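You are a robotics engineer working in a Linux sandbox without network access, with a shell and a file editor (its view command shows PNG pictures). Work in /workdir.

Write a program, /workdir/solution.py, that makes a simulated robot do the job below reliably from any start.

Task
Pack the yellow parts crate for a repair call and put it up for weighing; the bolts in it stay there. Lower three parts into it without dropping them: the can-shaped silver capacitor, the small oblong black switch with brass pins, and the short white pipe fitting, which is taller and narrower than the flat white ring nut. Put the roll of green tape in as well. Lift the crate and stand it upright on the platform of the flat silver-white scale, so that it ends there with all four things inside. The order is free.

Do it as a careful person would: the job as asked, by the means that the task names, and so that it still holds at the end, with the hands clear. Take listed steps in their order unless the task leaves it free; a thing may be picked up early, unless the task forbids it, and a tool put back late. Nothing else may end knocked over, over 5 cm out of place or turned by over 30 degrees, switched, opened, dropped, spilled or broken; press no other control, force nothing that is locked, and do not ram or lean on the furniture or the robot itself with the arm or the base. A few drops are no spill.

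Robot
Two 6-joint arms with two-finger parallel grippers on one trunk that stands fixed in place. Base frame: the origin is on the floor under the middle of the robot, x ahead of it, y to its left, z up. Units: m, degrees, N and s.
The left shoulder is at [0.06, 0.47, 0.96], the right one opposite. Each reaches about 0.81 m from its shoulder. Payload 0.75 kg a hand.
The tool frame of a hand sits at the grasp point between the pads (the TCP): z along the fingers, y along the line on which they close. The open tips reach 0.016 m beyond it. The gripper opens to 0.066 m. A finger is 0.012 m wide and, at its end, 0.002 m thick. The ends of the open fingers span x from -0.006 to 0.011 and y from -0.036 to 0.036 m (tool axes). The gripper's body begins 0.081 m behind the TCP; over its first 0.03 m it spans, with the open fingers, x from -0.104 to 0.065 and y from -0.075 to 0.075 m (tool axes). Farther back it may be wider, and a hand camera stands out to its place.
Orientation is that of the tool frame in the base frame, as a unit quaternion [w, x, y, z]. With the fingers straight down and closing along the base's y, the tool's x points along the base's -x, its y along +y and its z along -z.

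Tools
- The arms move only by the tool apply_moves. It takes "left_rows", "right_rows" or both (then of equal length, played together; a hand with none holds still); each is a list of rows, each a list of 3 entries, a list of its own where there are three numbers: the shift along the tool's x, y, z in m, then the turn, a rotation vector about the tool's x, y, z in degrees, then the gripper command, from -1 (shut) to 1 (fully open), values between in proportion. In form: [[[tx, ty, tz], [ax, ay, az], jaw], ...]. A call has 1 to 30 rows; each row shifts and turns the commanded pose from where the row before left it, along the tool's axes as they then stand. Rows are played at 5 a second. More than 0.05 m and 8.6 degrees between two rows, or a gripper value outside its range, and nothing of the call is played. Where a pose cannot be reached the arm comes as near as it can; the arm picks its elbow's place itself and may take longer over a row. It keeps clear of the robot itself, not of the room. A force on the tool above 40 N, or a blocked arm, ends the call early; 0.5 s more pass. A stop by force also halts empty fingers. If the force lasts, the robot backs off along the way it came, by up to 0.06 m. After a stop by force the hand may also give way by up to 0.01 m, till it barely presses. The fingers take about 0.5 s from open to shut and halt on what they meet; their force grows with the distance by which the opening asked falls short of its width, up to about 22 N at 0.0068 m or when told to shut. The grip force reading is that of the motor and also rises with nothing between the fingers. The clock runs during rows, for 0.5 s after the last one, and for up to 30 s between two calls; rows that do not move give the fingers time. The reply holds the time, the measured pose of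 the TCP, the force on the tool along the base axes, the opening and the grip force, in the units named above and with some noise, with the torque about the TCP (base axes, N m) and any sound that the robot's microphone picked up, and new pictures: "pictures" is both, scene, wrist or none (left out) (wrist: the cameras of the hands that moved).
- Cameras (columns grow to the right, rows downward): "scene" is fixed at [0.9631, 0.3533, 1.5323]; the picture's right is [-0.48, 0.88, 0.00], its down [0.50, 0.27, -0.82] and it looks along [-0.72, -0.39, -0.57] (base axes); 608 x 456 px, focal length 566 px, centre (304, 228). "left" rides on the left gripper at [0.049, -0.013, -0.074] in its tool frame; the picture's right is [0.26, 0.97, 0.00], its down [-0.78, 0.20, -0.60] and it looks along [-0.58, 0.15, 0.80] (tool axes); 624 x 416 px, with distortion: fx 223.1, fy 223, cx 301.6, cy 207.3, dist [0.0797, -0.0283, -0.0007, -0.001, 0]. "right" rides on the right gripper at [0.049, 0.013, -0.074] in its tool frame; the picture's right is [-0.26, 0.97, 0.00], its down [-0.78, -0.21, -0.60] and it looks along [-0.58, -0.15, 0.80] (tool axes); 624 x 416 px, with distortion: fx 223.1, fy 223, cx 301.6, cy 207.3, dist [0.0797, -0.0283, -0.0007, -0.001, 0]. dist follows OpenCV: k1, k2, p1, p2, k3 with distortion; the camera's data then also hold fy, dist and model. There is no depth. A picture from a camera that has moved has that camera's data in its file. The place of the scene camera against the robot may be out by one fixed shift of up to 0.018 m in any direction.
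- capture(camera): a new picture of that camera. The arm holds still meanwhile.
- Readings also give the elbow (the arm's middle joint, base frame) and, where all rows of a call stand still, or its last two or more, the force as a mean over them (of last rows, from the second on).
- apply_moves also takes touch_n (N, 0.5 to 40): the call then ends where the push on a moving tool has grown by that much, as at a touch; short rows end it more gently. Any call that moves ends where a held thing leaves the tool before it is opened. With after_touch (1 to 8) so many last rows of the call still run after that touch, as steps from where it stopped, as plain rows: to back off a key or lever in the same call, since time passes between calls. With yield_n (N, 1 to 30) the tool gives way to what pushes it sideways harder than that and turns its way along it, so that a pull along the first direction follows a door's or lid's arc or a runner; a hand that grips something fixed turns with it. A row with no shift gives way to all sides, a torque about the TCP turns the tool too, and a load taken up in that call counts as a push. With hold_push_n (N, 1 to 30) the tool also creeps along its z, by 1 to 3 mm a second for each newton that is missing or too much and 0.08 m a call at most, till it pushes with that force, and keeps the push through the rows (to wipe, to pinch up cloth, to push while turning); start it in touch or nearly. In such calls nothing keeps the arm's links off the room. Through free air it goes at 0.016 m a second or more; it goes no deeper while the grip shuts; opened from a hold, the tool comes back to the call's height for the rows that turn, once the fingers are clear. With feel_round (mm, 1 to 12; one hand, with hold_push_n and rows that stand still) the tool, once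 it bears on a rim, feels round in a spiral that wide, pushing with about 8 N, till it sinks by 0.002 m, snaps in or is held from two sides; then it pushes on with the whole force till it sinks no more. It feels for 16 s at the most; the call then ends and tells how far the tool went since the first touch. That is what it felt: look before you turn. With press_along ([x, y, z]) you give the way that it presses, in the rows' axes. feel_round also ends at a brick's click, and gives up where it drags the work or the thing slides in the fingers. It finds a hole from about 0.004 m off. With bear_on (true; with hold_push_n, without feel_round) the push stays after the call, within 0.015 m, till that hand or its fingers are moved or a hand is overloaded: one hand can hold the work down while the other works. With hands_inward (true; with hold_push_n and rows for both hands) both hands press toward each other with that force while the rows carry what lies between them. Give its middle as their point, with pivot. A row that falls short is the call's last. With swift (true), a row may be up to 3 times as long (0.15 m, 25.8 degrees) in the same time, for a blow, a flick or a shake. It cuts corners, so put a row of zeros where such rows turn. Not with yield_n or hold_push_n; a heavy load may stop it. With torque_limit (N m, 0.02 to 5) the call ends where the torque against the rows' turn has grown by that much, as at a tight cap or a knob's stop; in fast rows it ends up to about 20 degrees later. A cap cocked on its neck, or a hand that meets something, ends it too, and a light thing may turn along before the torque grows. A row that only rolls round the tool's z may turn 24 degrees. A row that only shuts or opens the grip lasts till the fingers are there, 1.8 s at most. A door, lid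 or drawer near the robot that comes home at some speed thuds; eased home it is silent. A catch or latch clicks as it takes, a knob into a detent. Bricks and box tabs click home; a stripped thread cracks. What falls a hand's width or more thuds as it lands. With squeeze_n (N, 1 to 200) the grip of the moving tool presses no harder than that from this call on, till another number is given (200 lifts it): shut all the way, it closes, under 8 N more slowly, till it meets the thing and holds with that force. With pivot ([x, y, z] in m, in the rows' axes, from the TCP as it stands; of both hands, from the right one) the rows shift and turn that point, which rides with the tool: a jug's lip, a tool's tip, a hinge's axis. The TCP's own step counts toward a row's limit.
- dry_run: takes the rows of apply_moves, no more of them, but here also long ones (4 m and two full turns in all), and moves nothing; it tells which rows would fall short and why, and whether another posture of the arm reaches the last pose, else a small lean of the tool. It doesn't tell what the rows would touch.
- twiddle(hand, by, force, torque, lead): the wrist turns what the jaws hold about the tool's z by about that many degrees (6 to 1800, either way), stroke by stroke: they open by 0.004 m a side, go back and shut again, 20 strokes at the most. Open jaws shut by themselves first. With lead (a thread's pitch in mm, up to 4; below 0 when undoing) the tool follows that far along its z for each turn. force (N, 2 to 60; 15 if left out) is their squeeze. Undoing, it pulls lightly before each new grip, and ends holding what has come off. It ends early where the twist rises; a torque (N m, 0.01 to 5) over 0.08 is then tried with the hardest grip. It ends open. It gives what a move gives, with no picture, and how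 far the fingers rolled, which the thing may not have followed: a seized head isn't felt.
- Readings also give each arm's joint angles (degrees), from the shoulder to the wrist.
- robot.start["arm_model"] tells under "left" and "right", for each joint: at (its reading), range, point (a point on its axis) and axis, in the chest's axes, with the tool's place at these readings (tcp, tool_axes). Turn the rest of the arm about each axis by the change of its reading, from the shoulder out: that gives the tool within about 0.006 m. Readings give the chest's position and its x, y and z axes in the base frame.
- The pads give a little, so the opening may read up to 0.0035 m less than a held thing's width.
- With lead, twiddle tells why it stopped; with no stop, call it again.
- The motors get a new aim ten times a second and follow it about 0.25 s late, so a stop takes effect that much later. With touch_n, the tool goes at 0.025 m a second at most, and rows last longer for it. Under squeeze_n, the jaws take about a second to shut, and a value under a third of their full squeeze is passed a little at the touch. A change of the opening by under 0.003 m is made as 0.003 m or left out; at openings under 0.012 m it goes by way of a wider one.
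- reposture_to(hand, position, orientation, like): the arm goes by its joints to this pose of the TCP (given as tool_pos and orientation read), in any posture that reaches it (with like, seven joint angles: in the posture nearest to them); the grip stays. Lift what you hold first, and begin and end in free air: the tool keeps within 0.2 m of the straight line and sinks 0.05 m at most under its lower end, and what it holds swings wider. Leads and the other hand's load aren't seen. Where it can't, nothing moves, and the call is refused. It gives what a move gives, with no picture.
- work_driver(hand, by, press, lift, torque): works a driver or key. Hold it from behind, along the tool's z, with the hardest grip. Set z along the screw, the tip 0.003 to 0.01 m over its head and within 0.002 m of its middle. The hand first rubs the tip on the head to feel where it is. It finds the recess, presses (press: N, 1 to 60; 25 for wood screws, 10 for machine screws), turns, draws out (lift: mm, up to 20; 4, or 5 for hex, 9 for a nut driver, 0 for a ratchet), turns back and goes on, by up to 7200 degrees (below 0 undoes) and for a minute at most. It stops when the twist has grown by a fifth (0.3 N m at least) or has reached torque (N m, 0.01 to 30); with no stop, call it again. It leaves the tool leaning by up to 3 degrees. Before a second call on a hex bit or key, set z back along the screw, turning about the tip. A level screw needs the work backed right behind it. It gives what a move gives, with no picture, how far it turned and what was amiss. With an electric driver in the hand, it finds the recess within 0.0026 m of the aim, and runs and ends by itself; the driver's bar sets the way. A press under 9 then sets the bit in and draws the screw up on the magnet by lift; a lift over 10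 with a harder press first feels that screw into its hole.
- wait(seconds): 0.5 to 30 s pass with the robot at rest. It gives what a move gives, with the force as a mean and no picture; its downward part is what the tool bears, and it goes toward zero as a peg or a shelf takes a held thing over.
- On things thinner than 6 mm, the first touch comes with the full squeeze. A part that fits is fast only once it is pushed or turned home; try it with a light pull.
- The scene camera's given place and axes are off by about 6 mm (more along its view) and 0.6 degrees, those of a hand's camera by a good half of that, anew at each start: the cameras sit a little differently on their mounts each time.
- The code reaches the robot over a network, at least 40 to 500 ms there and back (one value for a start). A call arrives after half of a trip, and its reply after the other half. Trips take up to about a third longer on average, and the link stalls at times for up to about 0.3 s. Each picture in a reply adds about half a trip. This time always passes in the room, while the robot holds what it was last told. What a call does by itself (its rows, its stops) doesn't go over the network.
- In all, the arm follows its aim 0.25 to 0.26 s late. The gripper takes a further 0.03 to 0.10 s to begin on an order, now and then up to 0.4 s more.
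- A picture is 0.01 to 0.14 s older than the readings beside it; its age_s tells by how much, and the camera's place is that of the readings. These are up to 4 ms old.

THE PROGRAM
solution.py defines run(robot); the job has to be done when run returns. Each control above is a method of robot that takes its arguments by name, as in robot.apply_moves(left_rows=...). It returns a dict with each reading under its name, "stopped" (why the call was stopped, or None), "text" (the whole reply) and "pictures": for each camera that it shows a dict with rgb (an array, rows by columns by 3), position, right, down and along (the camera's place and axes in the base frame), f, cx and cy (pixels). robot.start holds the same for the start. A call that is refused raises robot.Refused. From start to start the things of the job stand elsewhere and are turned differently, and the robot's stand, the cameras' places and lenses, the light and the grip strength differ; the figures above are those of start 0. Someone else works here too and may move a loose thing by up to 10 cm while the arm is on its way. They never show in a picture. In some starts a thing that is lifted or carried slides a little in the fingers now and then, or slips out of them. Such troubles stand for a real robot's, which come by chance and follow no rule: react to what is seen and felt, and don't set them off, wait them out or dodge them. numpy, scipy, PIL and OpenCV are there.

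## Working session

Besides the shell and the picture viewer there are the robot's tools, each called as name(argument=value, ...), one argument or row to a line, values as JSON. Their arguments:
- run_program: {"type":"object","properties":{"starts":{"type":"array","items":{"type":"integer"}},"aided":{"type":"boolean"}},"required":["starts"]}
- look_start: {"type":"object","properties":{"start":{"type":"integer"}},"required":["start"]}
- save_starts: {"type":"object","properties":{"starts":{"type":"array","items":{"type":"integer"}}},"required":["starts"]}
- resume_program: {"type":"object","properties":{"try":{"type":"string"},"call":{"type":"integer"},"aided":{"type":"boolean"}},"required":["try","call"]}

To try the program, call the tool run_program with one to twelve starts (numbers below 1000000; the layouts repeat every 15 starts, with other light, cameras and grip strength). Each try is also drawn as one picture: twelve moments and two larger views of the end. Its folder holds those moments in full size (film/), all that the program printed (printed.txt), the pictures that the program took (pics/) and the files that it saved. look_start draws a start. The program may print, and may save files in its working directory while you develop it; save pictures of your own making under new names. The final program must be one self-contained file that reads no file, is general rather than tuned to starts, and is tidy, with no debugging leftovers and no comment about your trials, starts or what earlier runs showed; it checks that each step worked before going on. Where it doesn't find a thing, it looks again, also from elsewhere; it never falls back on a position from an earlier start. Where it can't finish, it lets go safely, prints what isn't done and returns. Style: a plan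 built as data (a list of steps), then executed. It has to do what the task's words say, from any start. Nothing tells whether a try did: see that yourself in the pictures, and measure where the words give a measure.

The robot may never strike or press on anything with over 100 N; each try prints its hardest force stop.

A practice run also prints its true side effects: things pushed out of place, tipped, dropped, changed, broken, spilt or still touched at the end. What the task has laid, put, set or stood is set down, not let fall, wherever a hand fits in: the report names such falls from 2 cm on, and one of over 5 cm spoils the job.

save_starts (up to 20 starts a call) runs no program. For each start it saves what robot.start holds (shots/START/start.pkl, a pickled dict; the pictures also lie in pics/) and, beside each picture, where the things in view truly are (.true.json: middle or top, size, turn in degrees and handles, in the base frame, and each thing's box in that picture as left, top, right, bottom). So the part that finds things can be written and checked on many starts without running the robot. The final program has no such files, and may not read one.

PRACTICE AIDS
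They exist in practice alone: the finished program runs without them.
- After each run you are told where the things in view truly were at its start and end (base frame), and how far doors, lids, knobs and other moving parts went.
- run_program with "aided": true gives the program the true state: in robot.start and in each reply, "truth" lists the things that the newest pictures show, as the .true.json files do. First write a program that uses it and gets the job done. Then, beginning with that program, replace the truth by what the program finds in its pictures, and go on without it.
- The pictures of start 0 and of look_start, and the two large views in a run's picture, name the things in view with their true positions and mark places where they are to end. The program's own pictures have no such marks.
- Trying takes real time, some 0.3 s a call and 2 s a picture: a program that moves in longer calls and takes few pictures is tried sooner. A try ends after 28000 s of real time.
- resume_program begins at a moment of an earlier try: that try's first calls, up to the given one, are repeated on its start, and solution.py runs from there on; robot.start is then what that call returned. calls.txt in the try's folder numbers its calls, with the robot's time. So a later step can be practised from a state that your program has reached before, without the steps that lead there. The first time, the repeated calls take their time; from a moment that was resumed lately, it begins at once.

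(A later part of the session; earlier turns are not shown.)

```bash
cd /workdir; cat src/10_view.py
```

```text
# ---------------------------------------------------------------------------------------------
# Finding shapes in pictures
# ---------------------------------------------------------------------------------------------

HALF_TURN = frame(rotation=spin(z=180))
# How loosely a pose is known: three shifts and three turns.
FIXED, RESTING, LEVEL = np.zeros(6), (0.006, 0.006, 0, 0, 0, 3), (0.02, 0.02, 0, 0, 0, 15)
HELD, TUMBLED = (0.004, 0.004, 0.004, 6, 6, 6), (0.01, 0.01, 0.008, 8, 8, 10)
SWAYING = (0.008, 0.008, 0.002, 5, 5, 5)
# How far a fit looks for the edges in each of its rounds, in pixels.
CLOSELY, WIDELY = (6, 4, 3, 3), (24, 16, 10, 6, 4, 3)


def sample(image, pixels):
    """The image's values at an array of pixels of two dimensions; 0 outside it."""
    pixels = np.clip(pixels, -1e4, 1e4).astype(np.float32)
    return cv2.remap(image, pixels[..., 0], pixels[..., 1], cv2.INTER_LINEAR)


def camera_pose(picture):
    axes = np.c_[picture["right"], picture["down"], picture["along"]]
    return frame(picture["position"], Rotation.from_matrix(axes).as_matrix())


@dataclass
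class Match:
    """A shape fitted to a picture."""
    shape: Shape
    pose: np.ndarray
    correction: tuple = (0,) * 6   # the change to the camera's pose that goes with it
    support: float = 0.0           # the share of the visible edge samples that lie on an edge in the picture
    visible: float = 0.0           # the share of the edge samples that are in sight
    marked: bool = False           # whether the shape's marks show

    def good(self, support=0.6, visible=0.5):
        return self.marked and self.support >= support and self.visible >= visible

    @property
    def quality(self):
        return self.marked + self.support * self.visible ** 0.5


class View:
    """One picture without its lens distortion.

    `error` is how far the camera is known to be from its given pose (three shifts, three turns about
    the pivot); it is shared with later pictures of that camera.  `doubt` is how wrong that may still be.
    `askew` is how the camera sits on its mount, in its own axes.
    """

    def __init__(self, picture, pivot, error, doubt, askew=np.eye(4)):
        self.given, self.given_pivot = camera_pose(picture) @ askew, frame(pivot)
        self.error, self.doubt = error, np.array(doubt, float)
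        self.correct(np.zeros(6))
        self.f, self.centre = picture["f"], np.array([picture["cx"], picture["cy"]]) - 0.5
        self.rgb = picture["rgb"].astype(np.float32)
        self.clear = np.ones(self.rgb.shape[:2], np.float32)
        self.blinds = []
        if "dist" in picture:
            wanted = np.array([[self.f, 0, self.centre[0]], [0, self.f, self.centre[1]], [0, 0, 1]])
            lens = wanted.copy()
            lens[1, 1] = picture["fy"]
            maps = cv2.initUndistortRectifyMap(lens, np.array(picture["dist"]), None, wanted,
                                               self.clear.shape[::-1], cv2.CV_32FC1)
            self.rgb = cv2.remap(self.rgb, *maps, cv2.INTER_CUBIC, borderMode=cv2.BORDER_REPLICATE)
            self.clear = cv2.remap(self.clear, *maps, cv2.INTER_NEAREST)
        self.tones = tones_of(cv2.GaussianBlur(self.rgb, (0, 0), 0.6))

    def correct(self, change):
        self.error += change
        pivot = nudged(self.given_pivot, self.error)
        self.pose, self.pivot = pivot @ inverse(self.given_pivot) @ self.given, pivot[:3, 3]

    def pixels(self, points, pose=np.eye(4)):
        """Where points, given in the frame of the pose, lie in the picture."""
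        seen = carry(inverse(self.pose) @ pose, points)
        return self.centre + self.f * seen[..., :2] / np.maximum(seen[..., 2:], 1e-4)

    def rays(self, pixels):
        flat = (np.asarray(pixels, float) - self.centre) / self.f
        return np.concatenate([flat, np.ones_like(flat[..., :1])], -1) @ self.pose[:3, :3].T

    def on_level(self, pixels, z):
        """The points at height z that these pixels show."""
        rays = self.rays(pixels)
        return self.pose[:3, 3] + rays * ((z - self.pose[2, 3]) / np.minimum(rays[..., 2:], -1e-3))

    def eye_in(self, pose):
        return carry(inverse(pose), self.pose[:3, 3])

    def cover(self, solids, pose, margin):
        """Leave out the pixels that show these solids, and a margin round them."""
        height, width = self.clear.shape
        coarse = np.dstack(np.meshgrid(np.arange(1, width, 3), np.arange(1, height, 3)))
        rays = self.rays(coarse).reshape(-1, 3) @ pose[:3, :3]
        hit = np.any([np.isfinite(solid.crossing(self.eye_in(pose), rays)) for solid in solids], 0)
        hit = cv2.resize(hit.reshape(coarse.shape[:2]).astype(np.uint8), (width, height),
                         interpolation=cv2.INTER_NEAREST)
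        self.clear[cv2.dilate(hit, np.ones((2 * margin + 1,) * 2, np.uint8)) > 0] = 0

    def in_sight(self, points, pose):
        """Which points lie in the clear part of the picture and not behind one of the blinds."""
        seen = sample(self.clear, self.pixels(points, pose)[None])[0] > 0.99
        for solid, place in self.blinds:
            eye = self.eye_in(place)
            seen &= solid.crossing(eye, carry(inverse(place) @ pose, points) - eye) > 1
        return seen

    def normals(self, points, outward, pose):
        """The edges' outward normals in the picture."""
        pixels = self.pixels(points, pose)
        along = unit(self.pixels(points + 1e-4 * unit(np.cross(outward, points - self.eye_in(pose))), pose) - pixels)
        normals = along[:, ::-1] * [1, -1]
        return normals * np.sign(np.sum(normals * (self.pixels(points + 1e-4 * outward, pose) - pixels), 1))[:, None]

    def marks_show(self, shape, pose):
        for mark in shape.marks:
            high, low = (sample(self.tones, self.pixels(points, pose)[None])[0, self.in_sight(points, pose), mark.tone]
                         for points in (mark.high, mark.low))
            if not len(high) or not len(low) or np.median(high) - np.quantile(low, mark.share) < mark.step:
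                return False
        return True

    def measure(self, shape, pose, reach):
        """Look for the shape's edges within so many pixels of where the pose puts them.

        Gives the edge points that were found, their pixels and normals, how many were in sight and
        how many there are.
        """
        points, outward, tones, signs = shape.seen_from(self.eye_in(pose))
        pixels, normals = self.pixels(points, pose), self.normals(points, outward, pose)
        offsets = np.arange(-reach - 2.0, reach + 3.0)
        lines = pixels[:, None] + normals[:, None] * offsets[:, None]
        across = (normals[:, ::-1] * [1, -1])[:, None]
        rows = np.arange(len(points))
        values = sum(sample(self.tones, lines + k * across) for k in (-1, 0, 1))[rows, :, tones] / 3
        clear = sample(self.clear, lines) > 0.99
        drop = (values[:, :-2] - values[:, 2:]) * (clear[:, :-2] & clear[:, 2:])
        drop = np.where(signs[:, None] == 0, np.abs(drop), drop * signs[:, None])
        best = 1 + np.argmax(drop[:, 1:-1] * (1 - 0.4 * (offsets[2:-2] / reach) ** 2), 1)
        before, peak, after = (drop[rows, best + k] for k in (-1, 0, 1))
        offset = offsets[best + 1] + np.clip((before - after) / 2 / np.minimum(before - 2 * peak + after, -1e-4), -1, 1)
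        visible = self.in_sight(points, pose) & clear[:, reach + 1:reach + 4].all(1)
        targets = pixels + normals * offset[:, None]
        sideways = (sample(self.tones, targets[:, None] + across) - sample(self.tones, targets[:, None] - across))
        found = visible & (peak > 0.2) & (np.abs(sideways[rows, 0, tones]) < 0.6 * peak)
        return points[found], targets[found], normals[found], int(visible.sum()), len(points)

    def fit(self, shape, pose, looseness, reaches=CLOSELY):
        """Move the shape (by about `looseness`) and the camera (by about its doubt) till the edges agree."""
        spread, state, pivot = np.r_[self.doubt, looseness], np.zeros(12), frame(self.pivot)

        def apparent():
            change = state * spread
            return pivot @ inverse(nudged(pivot, change[:6])) @ nudged(pose, change[6:])

        for reach in reaches:
            points, targets, normals, visible, total = self.measure(shape, apparent(), reach)
            noise = max(0.7, reach / 5)
            for _ in range(3 if len(points) > 5 else 0):
                now = apparent()
                pixels, world = self.pixels(points, now), carry(now, points)
                misses = np.sum((pixels - targets) * normals, 1)
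                slope = np.c_[self.f * normals, -np.sum((pixels - self.centre) * normals, 1)] @ self.pose[:3, :3].T
                slope /= ((world - self.pose[:3, 3]) @ self.pose[:3, 2])[:, None]
                jacobian = spread * np.c_[-slope, -np.radians(np.cross(world - self.pivot, slope)),
                                          slope, np.radians(np.cross(world - now[:3, 3], slope))]
                weights = min(1, 40 / len(points)) / (noise ** 2 + misses ** 2)
                state -= np.linalg.solve(jacobian.T @ (jacobian * weights[:, None]) + np.eye(12),
                                         jacobian.T @ (weights * misses) + state)
        now, change = apparent(), state * spread
        misses = np.sum((self.pixels(points, now) - targets) * normals, 1)
        tolerance = max(1.2, 0.001 * self.f / np.linalg.norm(self.eye_in(now)))
        return Match(shape, nudged(pose, change[6:]), change[:6], np.sum(np.abs(misses) < tolerance) / max(visible, 1),
                     visible / total, self.marks_show(shape, now))

    def search(self, shape, area, z, looseness=LEVEL, count=12):
        """Matches of the shape, standing at height z anywhere in the area (x from, to, y from, to)."""
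        extent = max(shape.size[:2])
        step = 0.006 if extent > 0.06 else 0.003
        yaws = np.arange(0, max(shape.yaw_range, 1), 6 if extent > 0.06 else 15)
        slopes = {}
        guesses = []
        xs, ys = np.arange(area[0], area[1], step), np.arange(area[2], area[3], step)
        for tile_xs in np.array_split(xs, 1 + int(np.ptp(xs) / 0.125)):
            for tile_ys in np.array_split(ys, 1 + int(np.ptp(ys) / 0.125)):
                spots = np.stack(np.meshgrid(tile_xs, tile_ys, [z]), -1).reshape(-1, 3)
                if extent < 0.06:
                    spots = spots[self.in_sight(spots + [0, 0, shape.size[2]], np.eye(4))]
                if len(spots):
                    middle = spots.mean(0)
                    blur = max(1, round(0.6 * step * self.f / np.linalg.norm(middle - self.pose[:3, 3])))
                    if blur not in slopes:
                        slopes[blur] = self.slopes(blur)
                    for yaw in yaws:
                        scores = self.agreement(shape, frame(middle, spin(z=yaw)), spots - middle, slopes[blur])
                        guesses.append((scores.max(), *spots[scores.argmax()], yaw))
        chosen = []
        for _, x, y, _, yaw in sorted(guesses, reverse=True):
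            if len(chosen) < count and all(np.hypot(x - u, y - v) > extent / 2 or abs(wrapped(yaw - w)) > 100
                                           for u, v, w in chosen):
                chosen.append((x, y, yaw))
        matches = [self.fit(shape, standing(x, y, yaw, z), looseness) for x, y, yaw in chosen]
        if matches and shape.yaw_range == 360:
            matches.append(self.fit(shape, max(matches, key=lambda match: match.quality).pose @ HALF_TURN, looseness))
        return matches

    def slopes(self, blur):
        """The direction in which each tone falls, shortened where it hardly does; indexed tone, row, column."""
        smooth = cv2.GaussianBlur(self.tones, (0, 0), blur)
        falls = -np.stack(np.gradient(smooth, axis=(1, 0)), -1) * blur
        falls *= (self.clear[..., None] / (np.linalg.norm(falls, axis=-1) + 0.08))[..., None]
        return np.pad(np.moveaxis(falls, 2, 0), ((0, 0), (1, 1), (1, 1), (0, 0)))

    def agreement(self, shape, pose, shifts, slopes):
        """How well the shape's edges run along the picture's, for each shift of the pose."""
        points, outward, tones, signs = shape.seen_from(self.eye_in(pose))
        points, outward, tones, signs = (part[::max(1, len(signs) // 48)] for part in (points, outward, tones, signs))
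        pixels = self.pixels(carry(pose, points) + shifts[:, None]) + 1.5
        pixels = np.clip(pixels, 0, np.array(slopes.shape[2:0:-1]) - 1).astype(int)
        along = np.einsum("spi,pi->sp", slopes[tones, pixels[..., 1], pixels[..., 0]], self.normals(points, outward, pose))
        return np.mean(np.where(signs == 0, along ** 2, signs * along * np.abs(along)), 1)
```

```bash
cd /workdir; cat src/20_arm.py
```

```text
# ---------------------------------------------------------------------------------------------
# The arms
# ---------------------------------------------------------------------------------------------

FULL_GAP, EMPTY_GAP = 0.066, 0.002
PAD = frame((0.0035, 0, 0.01))          # the point that grips, in the tool's frame
FINGER = [((-0.001, 0.0087), (0, 0.0015), 0.016), ((-0.0135, 0.0161), (0.0033, 0.0169), -0.02),   # sections: x, y, z
          ((-0.025, 0.024), (0.005, 0.032), -0.05), ((-0.025, 0.024), (0.006, 0.03), -0.081)]
UPPER_ARM, FOREARM, WRIST = 0.3059, 0.3, 0.1997
PLAY = np.array([0.18, 1.05, 0.35])     # by so much waist, shoulder and elbow trail their command either way
SAG = np.array([0.0, -0.6, 0.0])        # and by so much the command has to bear their weight
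POINTING_DOWN = np.diag([-1.0, 1.0, -1.0])
HAND_BODY = [box((-0.02, 0.005), (-0.075, 0.075), (-0.081, -0.105)), box((0.005, 0.03), (-0.075, 0.075), (-0.081, -0.1)),
             box((0.03, 0.067), (-0.028, 0.028), (-0.073, -0.1)), box((-0.04, 0.04), (-0.04, 0.04), (-0.135, -0.23)),
             *([(x, y, z) for x, z in profile for y in (-0.025, 0.025)] for profile in (
                 ((-0.02, -0.098), (-0.04, -0.098), (-0.064, -0.122), (-0.02, -0.135)),
                 ((-0.064, -0.122), (-0.103, -0.102), (-0.114, -0.124), (-0.075, -0.145))))]


class Trouble(Exception):
    """A step did not go as planned."""


def fingers(gap, sections=FINGER, spacing=0.011):
    return [Solid(*(box(xs, side * (gap / 2 + np.array(ys)), [z]) for xs, ys, z in sections), spacing=spacing)
            for side in (1, -1)]


def points_of(solids):
    return np.vstack([np.vstack([solid.corners, solid.points]) for solid in solids])


BODY_POINTS = points_of(Solid(corners, spacing=0.011) for corners in HAND_BODY)


def hand_points(gap):
    return np.vstack([points_of(fingers(gap)), BODY_POINTS])


def tool_axes(yaw=0.0, forward=0.0, aside=0.0):
    """Fingers down and closing along y, then tipped toward +y and toward +x, then turned by the yaw."""
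    return spin(z=yaw) @ spin(y=np.negative(forward)) @ spin(x=aside) @ POINTING_DOWN


class Arm:
    """One arm: its readings, how far they are off, and what it holds."""

    def __init__(self, name, start):
        self.name, self.side = name, 1 if name == "left" else -1
        self.shoulder = np.array([0.06, 0.47 * self.side, 0.96])
        self.rest = frame((0.3, 0.42 * self.side, 1.1), tool_axes())
        self.error, self.play = np.zeros(6), np.zeros(3)
        self.opening = self.release = FULL_GAP
        self.load = None   # a Match in the tool's frame
        self.note(start)
        self.askew = self.mounting(start["pictures"][name])

    def mounting(self, picture):
        """How the camera sits askew on the hand, told from where the fingertips show."""
        roots = fingers(self.gap, [((-0.015, 0.0175), (0.002, 0.018), -0.019), FINGER[2]])
        tips = Shape((0.02, 0.05, 0.02), 0, [Outline(fingers(self.gap, FINGER[:2], 0.0012), DARK, hidden_by=roots)])
        view = View(picture, self.read[:3, 3], np.zeros(6), FIXED)
        match = view.fit(tips, self.read, (0.0035, 0.0035, 0.0035, 0.35, 0.35, 0.35), (30, *WIDELY))
        trace('mount', match, self.read, view)
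        return inverse(view.pose) @ self.read @ inverse(match.pose) @ view.pose if match.good() else np.eye(4)

    def note(self, reply):
        rotation = Rotation.from_quat(np.roll(reply[f"{self.name}_orientation"], -1))
        self.read = frame(reply[f"{self.name}_tool_pos"], rotation.as_matrix())
        self.gap = reply[f"{self.name}_finger_gap"]

    @property
    def pose(self):
        return nudged(self.read, self.error)

    @property
    def jaw(self):
        return 2 * self.opening / FULL_GAP - 1

    def points(self):
        """The hand and what it holds, in the tool's frame."""
        held = [carry(self.load.pose, points_of([self.load.shape.hull]))] if self.load else []
        return np.vstack([hand_points(self.gap), *held])

    def joints(self, poses):
        """The angles of waist, shoulder and elbow for tool poses as read, and the wrist's distance."""
        x, y, z = np.moveaxis(poses[..., :3, 3] - WRIST * poses[..., :3, 2] - self.shoulder, -1, 0)
        distance = np.sqrt(x ** 2 + y ** 2 + z ** 2)
        bend = np.arccos(np.minimum(distance / (UPPER_ARM + FOREARM), 1))
        return np.degrees([np.arctan2(y, x), np.arctan2(np.hypot(x, y), z) - bend, 2 * bend]), distance

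    def overreach(self, poses):
        """How far the poses lie beyond what the arm reaches, in metres; below 0 within."""
        poses = nudged(poses, -self.error)
        (waist, shoulder, elbow), distance = self.joints(poses)
        forearm = spin(z=waist) @ spin(y=shoulder + elbow)
        wrist = np.swapaxes(forearm, -1, -2) @ poses[..., :3, :3]
        pitch = np.degrees(np.arccos(np.clip(wrist[..., 2, 2], -1, 1)))
        roll = np.degrees(np.arctan2(wrist[..., 2, 1], -wrist[..., 2, 0]))
        return np.max([distance - 0.598, 0.24 - distance, (pitch - 122) * 0.002, (12 - pitch) * 0.002,
                       (np.abs(roll) - 160) * 0.002], 0)

    def command_for(self, pose):
        """The command under which the arm, with its joints' friction and sag, comes to read this pose."""
        (waist, shoulder, _), _ = self.joints(pose)
        axis, lag = spin(z=waist)[:, 1], SAG + self.play
        elbow = self.shoulder + spin(*axis * shoulder)[:, 2] * UPPER_ARM
        for point, turn in ((elbow, axis * lag[2]), (self.shoulder, axis * lag[1]), (self.shoulder, (0, 0, lag[0]))):
            pose = frame(point, spin(*turn)) @ frame(-point) @ pose
        return pose

    def rows(self, poses):
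        rows, command, angles = [], self.command_for(self.read), self.joints(self.read)[0]
        for pose in poses:
            pose = nudged(pose, -self.error)
            change = self.joints(pose)[0] - angles
            moving = np.abs(change) > 0.05
            angles, self.play = angles + change * moving, np.where(moving, PLAY * np.sign(change), self.play)
            step = inverse(command) @ self.command_for(pose)
            shift, turn = step[:3, 3], turn_of(step)
            shift, turn = (part * min(1, most / (np.linalg.norm(part) + 1e-9)) for part, most in ((shift, 0.049), (turn, 8.5)))
            command = command @ frame(shift, spin(*turn))
            rows.append([shift.tolist(), turn.tolist(), self.jaw])
        return rows


class Body:
    """The robot's two arms and its cameras."""

    def __init__(self, robot):
        self.robot = robot
        self.arms = [Arm(name, robot.start) for name in ("left", "right")]
        self.scene_error = np.zeros(6)

    def play(self, rows):
        try:
            reply = self.robot.apply_moves(**{f"{arm.name}_rows": rows[arm] for arm in rows}, pictures="none")
        except self.robot.Refused as refusal:
            raise Trouble(str(refusal)) from refusal
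        for arm in self.arms:
            arm.note(reply)
        if reply["stopped"]:
            for arm in rows:
                arm.play = np.zeros(3)
            raise Trouble(reply["stopped"])
        if any(arm.load and arm.gap < EMPTY_GAP for arm in rows):
            raise Trouble("the fingers are empty")

    def pause(self):
        reply = self.robot.wait(seconds=1)
        for arm in self.arms:
            arm.note(reply)

    def follow(self, paths, stride=0.028):
        """Take each arm through its poses, all in step, by at most a stride in a row."""
        fine = {arm: [arm.pose] for arm in paths}
        for goals in zip(*paths.values()):
            legs = [difference(goal, fine[arm][-1]) for arm, goal in zip(paths, goals)]
            count = int(np.ceil(max(max(np.linalg.norm(leg[:3]) / stride, np.linalg.norm(leg[3:]) / 5.5, 0.5)
                                    for leg in legs)))
            for arm, leg in zip(paths, legs):
                fine[arm] += [nudged(fine[arm][-1], leg * k / count) for k in range(1, count + 1)]
        for first in range(1, max(map(len, fine.values())), 30):
            self.play({arm: arm.rows(fine[arm][first:first + 30]) for arm in paths})

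    def settle(self, goals, tolerance=0.002):
        """Make up what the soft joints left undone."""
        for _ in range(3):
            misses = {arm: np.linalg.norm(difference(goal, arm.pose)[:3]) for arm, goal in goals.items()}
            if max(misses.values()) > tolerance:
                self.follow({arm: [goal] for arm, goal in goals.items() if misses[arm] > tolerance}, 0.01)
        if max(misses.values()) > 0.012:
            raise Trouble("the hand does not get where it should")

    def grip(self, arms, opening):
        for arm in arms:
            arm.opening = opening
        self.play({arm: [[[0, 0, 0], [0, 0, 0], arm.jaw]] for arm in arms})

    def look(self, arm, doubt=(0.004, 0.004, 0.004, 1, 1, 1)):
        picture = self.robot.capture(camera=arm.name)["pictures"][arm.name]
        view = View(picture, arm.read[:3, 3], arm.error, doubt, arm.askew)
        view.cover(fingers(arm.gap), arm.pose, 4)
        return view

    def overlook(self, doubt=FIXED):
        picture = self.robot.capture(camera="scene")["pictures"]["scene"]
        return View(picture, picture["position"], self.scene_error, doubt)
```

```bash
cd /workdir; cat src/30_plan.py
```

```text
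# ---------------------------------------------------------------------------------------------
# Choosing grasps, places and ways.  A cost of 1 weighs like a fall of one millimetre.
# ---------------------------------------------------------------------------------------------

SAFE_Z = BENCH_Z + 0.165   # above this nothing is in the way
STAND_OFF = frame((0, 0, -0.055))   # a grasp is aimed from this far back
HOPELESS = 90


def lack(room, wanted):
    """The cost of having less room than wanted; it grows steeply where none is left."""
    return 24 * np.maximum(1 - room / wanted, 0) ** 2 + HOPELESS * np.clip(1 - room / (0.25 * wanted), 0, None)


def room_of(poses, points, blocks):
    """The least distance from the points to the blocks, for each pose."""
    cloud = carry(poses.astype(np.float32), points.astype(np.float32))
    return np.min([block.distance(cloud).min(1) for block in blocks], 0)


def strain(arm, poses):
    return lack(0.005 - arm.overreach(poses), 0.016)


def minimise(cost, samples, spread, rounds, brood=12):
    """A random search that scatters new samples ever closer round the best ones.  Gives the best and its cost."""
    random, costs = np.random.default_rng(0), cost(samples)
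    for k in range(rounds):
        best = np.argsort(costs)[:8]
        fresh = np.repeat(samples[best], brood, 0)
        fresh += random.normal(size=fresh.shape) * spread * 0.75 ** k
        samples, costs = np.vstack([samples[best], fresh]), np.r_[costs[best], cost(fresh)]
    return samples[costs.argmin()], costs.min()


def way_out(arm, pose, points, blocks):
    """Poses that lead up from the pose to the safe height, within reach and clear of the blocks."""
    path, scale = [], np.array([0.004, 0.004, 0.003, 3.5, 3.5, 3.0])
    while carry(pose, points)[:, 2].min() < SAFE_Z and len(path) < 30:
        def cost(swerves):
            poses = nudged(pose, swerves + [0, 0, 0.012, 0, 0, 0])
            return (lack(room_of(poses, points, blocks), 0.016) + strain(arm, poses)
                    + 0.4 * np.sum((swerves / scale) ** 2, 1))

        swerve = np.zeros((1, 6))
        swerve = minimise(cost, swerve, scale * [1, 1, 0, 1, 1, 1], 4 if cost(swerve) > 0.3 else 0, brood=8)[0]
        pose = nudged(pose, swerve + [0, 0, 0.012, 0, 0, 0])
        path.append(pose)
    return path


def way_across(arm, start, goal, points):
    """Poses from start to goal that keep to the safe height and lean as far as the reach needs."""
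    leg = difference(goal, start)
    count = int(max(np.linalg.norm(leg[:3]) / 0.027, np.linalg.norm(leg[3:]) / 5.3)) + 1
    path = []
    for k in range(1, count):
        pose = between(start, goal, k / count)
        outward = unit(pose[:3, 3] - arm.shoulder)
        turns = np.arange(0, 40.0)[:, None] * np.r_[0, 0, 0, unit(np.cross(pose[:3, 2], outward))]
        poses = nudged(pose, turns)
        poses[:, 2, 3] += np.maximum(SAFE_Z - carry(poses, points)[..., 2].min(1), 0)
        path.append(poses[np.argmin(np.maximum(arm.overreach(poses), -0.003))])
    return path + [goal]


def vantage(arm, point):
    """A pose at the safe height, as upright as the reach allows, whose fingers point at the point."""
    forward, aside = box(np.arange(0, 56, 5.0), np.arange(-40, 41, 5.0), [0])[:, :2].T
    axes = tool_axes(0, forward, aside)
    poses = frame(point + axes[..., 2] * (SAFE_Z + 0.025 - point[2]) / axes[:, 2:, 2], axes)
    return poses[np.argmin(20 * strain(arm, poses) + 2 * forward + np.abs(aside))]


def grasp_for(arm, thing, grip, forward, blocks):
    """The best tool pose for this grip and forward lean, and its cost."""
    yaws = np.arange(-180, 180, 10.0) if thing.shape.round else np.array([0, 180.0])
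    yaw, aside = box(yaws, np.arange(-16, 17, 4.0) * (not thing.shape.tippy), [0])[:, :2].T
    pads = frame(grip.point, tool_axes(0 if thing.shape.round else yaw, forward, aside))
    poses = thing.pose @ frame(rotation=spin(z=yaw * thing.shape.round)) @ pads @ inverse(PAD)
    points, cost = hand_points(grip.opening), 0.6 * np.abs(aside) + 0.02 * np.abs(wrapped(yaw + yaw_of(thing.pose)))
    for share in (0, 0.5, 1):
        there = poses @ between(np.eye(4), STAND_OFF, share)
        cost += (strain(arm, there) + lack(room_of(there, points, blocks), 0.02)) / 2
    cost += lack(carry(poses, points)[..., 2].min(1) - BENCH_Z + 0.001, 0.005)
    return poses[cost.argmin()], cost.min()


class Packing:
    """The inside of the crate as a place to put things."""

    CELL = 0.002
    CELLS = box(np.arange(-0.07, 0.071, CELL), np.arange(-0.114, 0.115, CELL), [FLOOR_Z]).reshape(71, 115, 3)

    def __init__(self):
        self.pose = None
        self.things = {}   # Matches in the crate's frame
        self.bare = np.zeros(self.CELLS.shape[:2], bool)

    def walls(self):
        return [Block(self.pose @ frame(foot), size) for foot, size in CRATE_WALLS]

    def contents(self):
        return [thing.shape.block(self.pose @ thing.pose) for thing in self.things.values()]

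    def divide(self):
        """A thin wall across the middle, which keeps two hands at the crate apart."""
        return Block(self.pose, (0.3, 0.004, 0.5))

    def spans(self, pose):
        return CRATE.block(self.pose).gaps(pose[:3, 3])[0] < 0

    def facing(self, pose):
        """The crate's pose, or that turned half round, whichever has its x away from the robot."""
        return pose if pose[0, 0] > 0 else pose @ HALF_TURN

    def take_in(self, name, thing):
        """Note a thing that has been let go inside, as it will come to rest."""
        pose = inverse(self.pose) @ thing.pose
        middle = carry(pose, (0, 0, thing.shape.size[2] / 2))
        level = max([BOLTS_Z] + [other.pose[2, 3] + other.shape.size[2] for other in self.things.values()
                                 if other.shape.block(other.pose).gaps(middle)[0] < -0.01])
        self.things[name] = replace(thing, pose=standing(*middle[:2], yaw_of(pose), min(level, pose[2, 3])))

    def colours(self, view, height):
        """Which cells, so far over the floor, are in sight, and how much less yellow each is than the floor."""
        cells = self.CELLS + [0, 0, height]
        seen = view.in_sight(cells.reshape(-1, 3), self.pose).reshape(self.bare.shape)
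        red, _, blue = cv2.split(sample(view.rgb, view.pixels(cells, self.pose)))
        pale = np.maximum(blue, 0) / np.maximum(red, 10)
        return seen, pale

    def note_floor(self, view):
        """Remember where the picture shows bare floor between the bolts."""
        seen = view.in_sight(self.CELLS.reshape(-1, 3), self.pose).reshape(self.bare.shape)
        if seen.mean() > 0.1:
            yellow = sample(view.tones, view.pixels(self.CELLS, self.pose))[..., YELLOW]
            self.bare |= seen & (yellow > 0.72 * cv2.dilate(yellow * seen, np.ones((9, 9), np.uint8)))

    def newcomer(self, view):
        """A box round whatever shows inside that is neither yellow, nor a bolt, nor a known thing; or None."""
        for thing in self.things.values():
            view.cover([thing.shape.hull], self.pose @ thing.pose, 4)
        seen, pale = self.colours(view, 0.02)
        if seen.mean() < 0.1:
            return None
        foreign = seen & (pale > np.quantile(pale[seen], 0.3) + 0.15)
        foreign = cv2.morphologyEx(foreign.astype(np.uint8), cv2.MORPH_OPEN, np.ones((5, 5), np.uint8)) > 0
        if foreign.sum() * self.CELL ** 2 < 0.0005:
            return None
        middle, (length, width), yaw = cv2.minAreaRect(self.CELLS[foreign][:, :2].astype(np.float32))
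        return Match(Shape((length / 2, width / 2, 0.04), 0.002, []), self.pose @ standing(*middle, yaw, BOLTS_Z))

    def bare_radius(self, places):
        radius = cv2.distanceTransform(np.pad(self.bare, 1).astype(np.uint8), cv2.DIST_L2, 5) * self.CELL
        return sample(radius, ((places - self.CELLS[0, 0, :2]) / self.CELL + 1)[None, :, ::-1])[0]

    def place_for(self, arm, load, opening, wanted):
        """The best tool pose in which to let go of the load, near the wanted place if it can be, and its cost."""
        shape, walls, contents = load.shape, self.walls(), self.contents()
        wanted = np.array(wanted) * np.sign(self.pose[0, 0])
        hand, hull = hand_points(opening), points_of([shape.hull])
        square = wrapped(yaw_of(self.pose), 180) - yaw_of(inverse(load.pose) @ frame(rotation=POINTING_DOWN))

        def judged(samples):
            x, y, lift, tilt_x, tilt_y, yaw = samples.T
            poses = frame(carry(self.pose, np.c_[x, y, 0 * x]), spin(tilt_x, tilt_y) @ spin(z=square + yaw))
            bare = self.bare_radius(samples[:, :2])
            floor = self.pose[2, 3] + np.where(shape.tippy & (bare > shape.radius - 0.001), FLOOR_Z, BOLTS_Z)
            cloud = carry(poses, hull)
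            rise, rest = floor - cloud[..., 2].min(1), floor
            middles = carry(poses, np.array([[0, 0, shape.size[2] / 2]]))[:, 0]
            for block in contents:
                top = block.pose[2, 3] + block.size[2]
                rise = np.maximum(rise, np.where(block.gaps(cloud)[0] < 0.004, top - cloud[..., 2], 0).max(1))
                rest = np.where(block.gaps(middles)[0] < -0.01, np.maximum(rest, top), rest)
            rise += np.abs(lift)
            poses[:, 2, 3] += rise
            tools = poses @ inverse(load.pose)
            fall = middles[:, 2] + rise - rest - shape.size[2] / 2
            cost = (1000 * np.maximum(fall, 0) + 3000 * np.maximum(fall - 0.012, 0) + 500 * (rest - floor)
                    + 100 * np.linalg.norm(samples[:, :2] - wanted, axis=1) + 0.1 * np.hypot(tilt_x, tilt_y)
                    + HOPELESS * ((np.abs(x) > 0.07) | (np.abs(y) > 0.11))
                    + lack(room_of(poses, hull, walls), 0.008) + lack(room_of(tools, hand, walls + contents), 0.013)
                    + lack(carry(tools, hand)[..., 2].min(1) - floor + 0.003, 0.005)
                    + strain(arm, tools) + strain(arm, shifted(tools, (0, 0, 0.03))) / 2)
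            if shape.tippy:
                cost += (2 * np.hypot(tilt_x, tilt_y) + 1500 * np.clip(shape.radius + 0.005 - bare, 0, 0.012)
                         + 1000 * (rest - floor))
            return tools, cost

        limits = np.array([0.045, 0.09, 0.01, 0, 0, 45] if shape.tippy else [0.04, 0.085, 0.015, 30, 12, 45])
        found = []
        for yaw, narrow in ((0, 0.2), (65, 1), (-65, 1)):
            samples = np.random.default_rng(1).uniform(-1, 1, (700, 6)) * limits * [1, 1, 1, 1, 1, narrow]
            found.append(minimise(lambda batch: judged(batch)[1], samples + [0, 0, 0, 0, 0, yaw],
                                  np.array([0.008, 0.012, 0.004, 5, 4, 8]), 9))
            if found[-1][1] < 12:
                break
        best, cost = min(found, key=lambda result: result[1])
        return judged(best[None])[0][0], cost


def pinch_for(arm, crate, goal, blocks):
    """The best tool pose for pinching the crate's near wall, from where it stands to the goal, and its cost."""
    along, lean = box(np.arange(0.04, 0.081, 0.005), np.arange(20, 56, 2.5), [0])[:, :2].T
    pads = frame(np.c_[0 * along - 0.0728, arm.side * along, 0 * along + 0.1], tool_axes(-90.0 * arm.side, lean))
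    holds = pads @ inverse(PAD)
    poses, points = crate.facing(crate.pose) @ holds, hand_points(0.03)
    cost = (lack(room_of(poses, points, crate.walls()), 0.01) + lack(room_of(poses, points, blocks), 0.015)
            + strain(arm, poses) + strain(arm, shifted(crate.facing(goal), (0, 0, 0.03)) @ holds)
            + 0.1 * np.abs(lean - 35) + 100 * np.abs(along - 0.055))
    return poses[cost.argmin()], cost.min()
```

```bash
cd /workdir; cat src/40_job.py src/90_run.py
```

```text
# ---------------------------------------------------------------------------------------------
# The job
# ---------------------------------------------------------------------------------------------

BENCH_AREA = (0.18, 0.7, -0.52, 0.52)
LOOKOUTS = [(0.56, 0.2), (0.56, -0.24), (0.36, 0.24), (0.36, -0.24), (0.42, 0.42), (0.42, -0.42), (0.52, 0.0)]
SCENE_DOUBT, HAND_DOUBT = (0.015, 0.015, 0.015, 0.6, 0.6, 0.6), (0.005, 0.005, 0.006, 3, 3, 3)   # at the start
PINCH_OPENING = 0.03
HOVER = 0.027   # the crate is carried this far over the platform
PLATFORM = frame((0, 0.048, SCALE.size[2]))   # standing here, the crate keeps off the scale's button


def around(pose, radius):
    return pose[0, 3] - radius, pose[0, 3] + radius, pose[1, 3] - radius, pose[1, 3] + radius


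def apart(one, other):
    return np.linalg.norm(one[:3, 3] - other[:3, 3])


def tilt_of(pose):
    return np.degrees(np.arccos(min(pose[2, 2], 1)))


def best_of(matches, support=0.55, visible=0.5):
    good = [match for match in matches if match and match.good(support, visible)]
    return max(good, key=lambda match: match.quality, default=None)


def best_match(view, shapes, area, levels=(BENCH_Z,), support=0.55, visible=0.5, looseness=LEVEL):
    """The best good match of one of the shapes in the area, or None."""
    return best_of([match for shape in shapes for z in levels for match in view.search(shape, area, z, looseness)],
                   support, visible)


class Job:
    """What is known of the bench, and the skills that the plan is made of."""

    def __init__(self, robot):
        self.body = Body(robot)
        self.crate = Packing()
        self.scale = None
        self.loose = {}        # Matches of the things that lie outside the crate
        self.taken = None      # the name of the thing in hand, and the pose it was taken from
        self.carrying = False  # whether the hands hold the crate

    # ----- Moving among the things -----

    def fixtures(self):
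        blocks = [Block(standing(0.5, 0, z=0), (1, 1, BENCH_Z - 0.015))]
        if self.scale is not None:
            blocks.append(SCALE.block(self.scale))
        return blocks + (self.crate.walls() if self.crate.pose is not None else [])

    def things(self, but=None):
        return [thing.shape.block(thing.pose) for name, thing in self.loose.items() if name != but] + self.crate.contents()

    def climb(self, arm, pose, points, also=()):
        """The way up from a pose.  Things that the hand straddles there are left straight behind."""
        others = [block for block in self.things() if block.distance(carry(pose, points)).min() > 0.003]
        return way_out(arm, pose, points, [*self.fixtures(), *others, *also])

    def descent(self, arm, goal, points, also=()):
        return np.array(self.climb(arm, goal, points, also)[::-1] + [goal])

    def rise(self, arm, also=()):
        self.body.follow({arm: self.climb(arm, arm.pose, arm.points(), also)}, 0.014)

    def cross(self, arm, goal):
        self.rise(arm)
        self.body.follow({arm: way_across(arm, arm.pose, goal, arm.points())})

    def park(self, but=None):
        for arm in self.body.arms:
            if arm is not but and apart(arm.pose, arm.rest) > 0.05:
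                self.cross(arm, arm.rest)

    def travel(self, arm, goal):
        """Go over everything to a pose at the safe height, with the other arm out of the way."""
        self.park(but=arm)
        self.cross(arm, goal)

    # ----- Looking -----

    def screened(self, view):
        """The view with the crate's walls as blinds."""
        view.blinds = [(Solid(box((-x, x), (-y, y), (0, z)), spacing=1), wall.pose)
                       for wall in self.crate.walls() for x, y, z in [wall.size]]
        return view

    def look(self, arm):
        """A picture of the hand's camera.  What the hand holds is measured anew, and then left out."""
        view = self.body.look(arm)
        if arm.load:
            doubt, view.doubt = view.doubt, FIXED
            match = view.fit(arm.load.shape, arm.pose @ arm.load.pose, HELD, WIDELY)
            trace('held', match, arm.pose @ arm.load.pose, view)
            if match.support > 0.45:
                arm.load = replace(match, pose=inverse(arm.pose) @ match.pose)
            view.doubt = doubt
            view.cover([arm.load.shape.hull], arm.pose @ arm.load.pose, 5)
        return view

    def face(self, point, arm=None):
        """Point a hand's camera at the point.  Gives the arm."""
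        arm = arm or min(self.body.arms, key=lambda arm: np.linalg.norm(point - arm.shoulder))
        self.travel(arm, vantage(arm, point))
        return arm

    def views_of_bench(self, scene_doubt=FIXED):
        """Pictures from more and more places."""
        self.park()
        yield self.body.overlook(scene_doubt)
        for x, y in LOOKOUTS:
            yield self.look(self.face(np.array([x, y, BENCH_Z])))

    def watch_crate(self, looseness=RESTING):
        """Follow the crate with the scene camera, unless an arm hides it.  Gives how far it seems to have moved."""
        view, old = self.body.overlook(), self.crate.pose
        match = view.fit(CRATE, old, looseness, WIDELY[1:])
        trace('watch', match, old, view)
        if match.support < 0.6:
            found = view.search(CRATE, around(old, 0.13), old[2, 3], np.maximum(looseness, LEVEL))
            match = best_of(found, match.support + 0.15) or match
            trace('watch2', match, old, view)
        if match.support > 0.5:
            self.crate.pose = match.pose
        return CRATE.shift_between(self.crate.pose, old)

    def sight_crate(self, arm):
        """A picture of the hand's camera, by which the hand's pose is tied to the crate's."""
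        view = self.look(arm)
        match = view.fit(CRATE, self.crate.pose, FIXED, WIDELY[1:])
        trace('crate', match, self.crate.pose, view)
        if not match.good(0.35, 0.05) or np.linalg.norm(match.correction[:3]) > 0.018:
            raise Trouble("the crate is not where it was")
        view.correct(match.correction)
        return self.screened(view)

    def find_large(self, shape, views):
        """The pose of the crate or the scale.  The views are gone through till one leaves no doubt."""
        best = None
        for view in views:
            best = best_of([best, best_match(view, [shape], BENCH_AREA, visible=0.4)], visible=0.4)
            trace('large', best, None, view)
            if best and best.support > 0.8:
                break
        if not best:
            raise Trouble("it is not to be seen")
        return best.pose

    def find_crate(self):
        """Find the crate, and learn from it how far each camera is off."""
        self.crate.pose = self.find_large(CRATE, self.views_of_bench(SCENE_DOUBT))
        for arm, looseness in zip(self.body.arms, (LEVEL, RESTING)):
            view = self.body.look(self.face(self.crate.pose[:3, 3] - [0.03, 0, 0], arm), HAND_DOUBT)
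            match = best_of((view.fit(CRATE, self.crate.pose @ turn, looseness, (40, *WIDELY))
                             for turn in (np.eye(4), HALF_TURN)), 0.5, 0.25)
            trace('first', match, self.crate.pose, view)
            if not match:
                raise Trouble(f"the {arm.name} hand does not see the crate")
            view.correct(match.correction)
            self.crate.pose = match.pose
            self.crate.note_floor(self.screened(view))
        self.park()
        view = self.body.overlook(SCENE_DOUBT)
        match = view.fit(CRATE, self.crate.pose, FIXED, WIDELY)
        trace('tie', match, self.crate.pose, view)
        if not match.good(0.6, 0.4) or np.linalg.norm(match.correction[:3]) > 0.045:
            raise Trouble("the cameras disagree about the crate")
        view.correct(match.correction)

    def find_scale(self):
        self.scale = self.find_large(SCALE, self.views_of_bench())

    def survey(self):
        """Note where the things seem to be, to go there and to keep clear of them."""
        view = self.screened(self.body.overlook())
        for name, shapes in SHAPES.items():
            match = best_match(view, shapes[:1], BENCH_AREA, support=0.38)
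            trace(name, match, None, view)
            if match:
                self.loose[name] = match

    def spot(self, view, name, pose, radius):
        """The thing, if it lies outside the crate within the radius of the pose."""
        levels = [BENCH_Z]
        if self.scale is not None and SCALE.block(self.scale).gaps(pose[:3, 3])[0] < radius:
            levels.append(BENCH_Z + SCALE.size[2])
        for shapes in (SHAPES[name][:1], SHAPES[name]):
            match = best_match(self.screened(view), shapes, around(pose, radius), levels)
            if match and not self.crate.spans(match.pose):
                trace(name, match, pose, view)
                return match
        trace(name, None, pose, view)
        return None

    def seen_inside(self, name):
        """Look into the crate for the thing, from either side, and note how it lies."""
        expected = self.crate.things.pop(name, None)
        point = carry(expected.pose, (0, 0, expected.shape.size[2] / 2)) if expected else np.zeros(3)
        found = None
        for arm in sorted(self.body.arms, key=lambda arm: -apart(arm.pose, arm.rest)):
            view = self.sight_crate(self.face(carry(self.crate.pose, point), arm))
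            self.crate.note_floor(view)
            match = expected and view.fit(expected.shape, self.crate.pose @ expected.pose, TUMBLED, WIDELY[2:])
            trace('inside', match, expected and self.crate.pose @ expected.pose, view, self.crate)
            found = best_of([match], visible=0.35) or self.crate.newcomer(view) or found
            if found and found.marked:
                break
        if found:
            self.crate.things[name] = replace(found, pose=inverse(self.crate.pose) @ found.pose)
            print('noted', name, found.marked, np.round(found.shape.size, 3), self.crate.things[name].pose[:3, 3].round(3))
        return bool(found)

    def guesses(self, name):
        """Poses near which the thing may be, the likeliest first."""
        if name in self.loose:
            yield self.loose.pop(name).pose
        for count, view in enumerate(self.views_of_bench()):
            for shapes in (SHAPES[name][:1], SHAPES[name][1:]):
                match = best_match(self.screened(view), shapes, BENCH_AREA, support=0.45)
                trace('guess', match, None, view)
                if match:
                    yield match.pose
            if count == 0:
                yield self.crate.pose

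    def locate(self, name):
        """Find the thing, outside the crate or in it, and see it from close by.  Its neighbours are looked over too."""
        for guess in self.guesses(name):
            if self.crate.spans(guess):
                if self.seen_inside(name):
                    return
                continue
            view = self.look(self.face(guess[:3, 3]))
            match = self.spot(view, name, guess, 0.03) or self.spot(view, name, guess, 0.13)
            if match:
                view.correct(match.correction)
                for other, thing in self.loose.items():
                    if apart(thing.pose, match.pose) < 0.2:
                        self.loose[other] = self.spot(view, other, thing.pose, 0.03) or thing
                self.loose[name] = match
                return
        raise Trouble(f"the {name} is not to be seen")

    # ----- Packing -----

    def choose_grasp(self, name, place):
        """The arm, the grip and the thing's pose in the hand that serve best for both taking it and putting it in."""
        thing, blocks = self.loose[name], self.fixtures() + self.things(but=name)
        grasps = [(*grasp_for(arm, thing, grip, forward, blocks), arm, grip)
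                  for arm in self.body.arms for grip in thing.shape.grips for forward in (10, 0, 20, 32, 45)]
        best, least = None, 2 * HOPELESS
        for pose, cost, arm, grip in sorted(grasps, key=lambda grasp: round(grasp[1] / 3)):
            if cost < min(HOPELESS, least - 4):
                load = replace(thing, pose=inverse(pose) @ thing.pose)
                cost += self.crate.place_for(arm, load, grip.release, place)[1]
                if cost < least:
                    best, least = (arm, grip, load), cost
        if not best:
            raise Trouble(f"no hand gets at the {name}")
        print('grasp', name, best[0].name, round(least, 1))
        return best

    def aim(self, arm, name, load):
        """Line the hand up with the thing by its own camera.  Gives the tool pose of the grasp."""
        for _ in range(3):
            view, seen = self.look(arm), self.loose[name]
            match = best_match(self.screened(view), [seen.shape], around(seen.pose, 0.02), [seen.pose[2, 3]], 0.45)
            trace('aim', match, seen.pose, view)
            if not match:
                break
            view.correct(match.correction)
            self.loose[name] = replace(match, pose=match.shape.turned_like(match.pose, seen.pose))
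            grasp = self.loose[name].pose @ inverse(load.pose)
            if apart(grasp @ STAND_OFF, arm.pose) < 0.014:
                return grasp
            self.body.follow({arm: [grasp @ STAND_OFF]}, 0.014)
        raise Trouble(f"the {name} is not where it was")

    def pick(self, name, place):
        arm, grip, load = self.choose_grasp(name, place)
        path = self.descent(arm, self.loose[name].pose @ inverse(load.pose) @ STAND_OFF, hand_points(grip.opening))
        arm.opening, arm.release = grip.opening, grip.release
        self.travel(arm, path[0])
        self.body.follow({arm: path}, 0.02)
        grasp = self.aim(arm, name, load)
        self.body.follow({arm: [between(grasp @ STAND_OFF, grasp, 0.3), grasp]}, 0.01)
        self.body.settle({arm: grasp})
        self.body.grip([arm], 0)
        print('gap', name, arm.gap, (1000 * difference(arm.pose, grasp)[:3]).round(1))
        if not 0.4 * grip.width < arm.gap < grip.width + 0.008:
            raise Trouble(f"the fingers missed the {name}")
        self.taken = name, self.loose.pop(name).pose
        arm.load = replace(load, pose=inverse(arm.pose) @ self.taken[1])
        self.rise(arm)

    def way_to_place(self, arm, place):
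        """The way down to the best place for the arm's load, in the crate's frame."""
        goal, cost = self.crate.place_for(arm, arm.load, arm.release, place)
        print('put', round(cost, 1), (1000 * (inverse(self.crate.pose) @ goal @ arm.load.pose)[:3, 3]).round())
        if cost > 1.5 * HOPELESS:
            raise Trouble("there is no room in the crate")
        return inverse(self.crate.pose) @ self.descent(arm, goal, arm.points())

    def set_down(self, arm, path):
        """Follow the path down with the load and let go at its end.  Gives the load as it was left."""
        self.body.follow({arm: path}, 0.01)
        miss = difference(arm.pose, path[-1])
        print('down', (1000 * miss[:3]).round(1))
        if np.linalg.norm(miss[:3]) > 0.003:
            self.body.follow({arm: path[-1:]}, 0.01)
        if apart(arm.pose, path[-1]) > 0.016:
            raise Trouble("something is in the way")
        left, arm.load = replace(arm.load, pose=arm.pose @ arm.load.pose), None
        self.body.grip([arm], arm.release)
        return left

    def put(self, arm, name, place):
        for _ in range(4):
            path, held = self.way_to_place(arm, place), arm.load.pose
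            self.travel(arm, self.crate.pose @ path[0])
            if self.watch_crate() > 0.012:
                continue
            self.sight_crate(arm)
            if arm.load.shape.shift_between(held, arm.load.pose) < 0.004:
                self.crate.take_in(name, self.set_down(arm, self.crate.pose @ path))
                self.rise(arm)
                return
        raise Trouble("things keep shifting")

    def holder(self):
        return next((arm for arm in self.body.arms if arm.load), None)

    def pack(self, name, place):
        """Lower the thing into the crate, near the place (ahead of its middle and to the left) if that can be."""
        if not self.holder():
            self.locate(name)
            if name in self.crate.things:
                return
            self.pick(name, place)
        self.put(self.holder(), name, place)
        if not self.seen_inside(name):
            raise Trouble(f"the {name} is not to be seen in the crate")

    # ----- Weighing -----

    def over_scale(self):
        return SCALE.block(self.scale).gaps(carry(self.crate.pose, points_of([CRATE.hull])))[0].min() < 0

    def watch_scale(self):
        """Follow the scale with the scene camera, as long as the crate does not cover it."""
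        if not self.over_scale():
            view = self.body.overlook()
            view.blinds = [(CRATE.hull, self.crate.pose)]
            match = view.fit(SCALE, self.scale, RESTING, WIDELY[1:])
            if match.support < 0.55:
                match = best_of(view.search(SCALE, around(self.scale, 0.13), BENCH_Z), 0.75) or match
            trace('scale', match, self.scale, view)
            if match.support > 0.55:
                self.scale = match.pose

    def on_platform(self):
        """The pose in which the crate is to end."""
        return CRATE.turned_like(self.scale @ PLATFORM, self.crate.pose)

    def take_crate(self):
        """Pinch the crate's near wall with both hands."""
        paths, divide = {}, [self.crate.divide()]
        for arm in self.body.arms:
            grasp, cost = pinch_for(arm, self.crate, self.on_platform(), self.things() + divide)
            print('pinch', arm.name, round(cost, 1), (inverse(self.crate.pose) @ grasp)[:3, 3], round(tilt_of(grasp @ frame(rotation=POINTING_DOWN))))
            if cost > 2 * HOPELESS:
                raise Trouble(f"the {arm.name} hand does not get at the crate")
            paths[arm] = inverse(self.crate.pose) @ self.descent(arm, grasp, hand_points(PINCH_OPENING), divide)
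            arm.opening = arm.release = PINCH_OPENING
            self.cross(arm, self.crate.pose @ paths[arm][0])
        self.expect_crate()
        for arm in self.body.arms:
            self.sight_crate(arm)
        for arm, path in paths.items():
            self.body.follow({arm: self.crate.pose @ path}, 0.01)
        self.body.settle({arm: self.crate.pose @ path[-1] for arm, path in paths.items()})
        self.expect_crate()
        self.carrying = True
        self.body.grip(self.body.arms, 0)
        print('gaps', [arm.gap for arm in self.body.arms])
        self.expect_wall()

    def expect_crate(self):
        if self.watch_crate() > 0.012:
            raise Trouble("the crate has been moved")

    def expect_wall(self):
        if not all(0.001 < arm.gap < 0.008 for arm in self.body.arms):
            raise Trouble("a hand does not have the crate's wall")

    def shift_crate(self, goal):
        """Move both hands as if the crate between them went to the goal."""
        start = self.crate.pose
        holds = {arm: inverse(start) @ arm.pose for arm in self.body.arms}
        try:
            self.body.follow({arm: [between(start, goal, k / 4) @ hold for k in (1, 2, 3, 4)]
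                              for arm, hold in holds.items()}, 0.008)
        finally:
            self.crate.pose = between(*(arm.pose @ inverse(hold) for arm, hold in holds.items()), 0.5)
        print('hands', [(difference(arm.pose, goal @ hold) * [1e3, 1e3, 1e3, 1, 1, 1]).round(1) for arm, hold in holds.items()], [arm.gap for arm in holds])

    def bring_crate(self, offset, tolerance):
        """Carry the crate till the scene camera sees it at this offset from its place on the platform."""
        for _ in range(4):
            self.shift_crate(shifted(self.on_platform(), offset))
            self.expect_wall()
            self.watch_crate(SWAYING)
            self.watch_scale()
            goal = shifted(self.on_platform(), offset)
            print('crate off', (difference(self.crate.pose, goal) * [1e3, 1e3, 1e3, 1, 1, 1]).round(1))
            if tilt_of(self.crate.pose) > 20:
                break
            if CRATE.shift_between(self.crate.pose, goal) < tolerance:
                return
        raise Trouble("the crate does not follow the hands")

    def upright_at(self, z):
        return standing(*self.crate.pose[:2, 3], yaw_of(self.crate.pose), z)

    def at_rest(self):
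        """The crate's pose if it stood on what is under it."""
        return self.upright_at(BENCH_Z + SCALE.size[2] * self.over_scale())

    def leave_crate(self):
        """Lower the crate onto what is under it and let go."""
        try:
            self.shift_crate(shifted(self.at_rest(), (0, 0, -0.004)))
        finally:
            self.carrying = False
            self.body.grip(self.body.arms, PINCH_OPENING)
        self.watch_crate(SWAYING)
        for arm in self.body.arms:
            self.rise(arm, [self.crate.divide()])

    def crate_in_place(self):
        """Look whether the crate stands upright on the platform, off the button."""
        self.park()
        self.watch_crate(SWAYING)
        if tilt_of(self.crate.pose) < 3:
            self.crate.pose = self.at_rest()
            self.watch_crate()
        self.watch_scale()
        off = np.abs(difference(self.crate.pose, self.on_platform()))
        print('in place?', (off * [1e3, 1e3, 1e3, 1, 1, 1]).round(1))
        return np.all(off < (0.02, 0.009, 0.005, 3, 3, 6))

    def weigh(self):
        """Stand the crate on the scale's platform.  It comes in from the side that has no button."""
        if self.crate_in_place():
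            return
        self.take_crate()
        self.shift_crate(self.upright_at(self.on_platform()[2, 3] + HOVER))
        ahead = self.scale[:3, 0]
        self.bring_crate(ahead * (ahead @ difference(self.crate.pose, self.on_platform())[:3]) + (0, 0, HOVER), 0.012)
        self.bring_crate((0, 0, HOVER), 0.012)
        self.bring_crate((0, 0, 0.012), 0.006)
        self.leave_crate()
        if not self.crate_in_place():
            raise Trouble("the crate does not stand where it should")

    # ----- When something has gone wrong -----

    def recover(self):
        """Get the hands clear.  The crate is set down; a part that is still held stays in the hand."""
        self.body.pause()
        if self.carrying:
            self.leave_crate()
        for arm in self.body.arms:
            if arm.load and arm.gap < EMPTY_GAP:
                fallen = arm.pose @ arm.load.pose
                self.loose[self.taken[0]], arm.load = replace(arm.load, pose=standing(*fallen[:2, 3])), None
            if not arm.load and arm.opening == 0:
                self.body.grip([arm], arm.release)
            self.rise(arm)
        self.park()
        if self.crate.pose is not None:
            self.watch_crate()

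    def put_back(self):
        """Set a part that is still held down where it was taken from."""
        arm = self.holder()
        if arm:
            name, pose = self.taken
            path = self.descent(arm, pose @ inverse(arm.load.pose), arm.points())
            self.travel(arm, path[0])
            self.loose[name] = self.set_down(arm, path)
            self.rise(arm)


# ---------------------------------------------------------------------------------------------
# The plan
# ---------------------------------------------------------------------------------------------

@dataclass(frozen=True)
class Step:
    words: str
    skill: object
    arguments: tuple = ()
    vital: bool = False   # without it, the later steps cannot be done


PACKING = [Step("put the switch into the crate", Job.pack, ("switch", (0.02, 0.02))),
           Step("put the tape into the crate", Job.pack, ("tape", (0.03, -0.04))),
           Step("put the capacitor into the crate", Job.pack, ("capacitor", (0.03, 0.085))),
           Step("put the fitting into the crate", Job.pack, ("fitting", (-0.03, -0.075)))]
PLAN = [Step("find the crate", Job.find_crate, vital=True),
        Step("look over the bench", Job.survey),
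        Step("find the scale", Job.find_scale, vital=True),
        *PACKING,
        *PACKING,   # a second round for what was out of sight or hemmed in at first
        Step("stand the crate on the scale", Job.weigh)]


def succeeds(job, words, action, attempts):
    """Try the action till it works, with the hands brought clear after each failure."""
    for _ in range(attempts):
        try:
            action()
            return True
        except Trouble as trouble:
            print(f"TROUBLE {words}: {trouble}")
        for _ in range(3):
            with suppress(Trouble):
                job.recover()
                break
    return False


def run(robot):
    job, done = Job(robot), set()
    for step in PLAN:
        if step in done:
            continue
        print('STEP', step.words)
        if succeeds(job, step.words, lambda: step.skill(job, *step.arguments), attempts=4):
            done.add(step)
        elif not succeeds(job, "put the part back", job.put_back, attempts=3) or step.vital:
            break
    left = [step.words for step in dict.fromkeys(PLAN) if step not in done]
    print("Not done: " + "; ".join(left) if left else "The packed crate stands on the scale.")
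```

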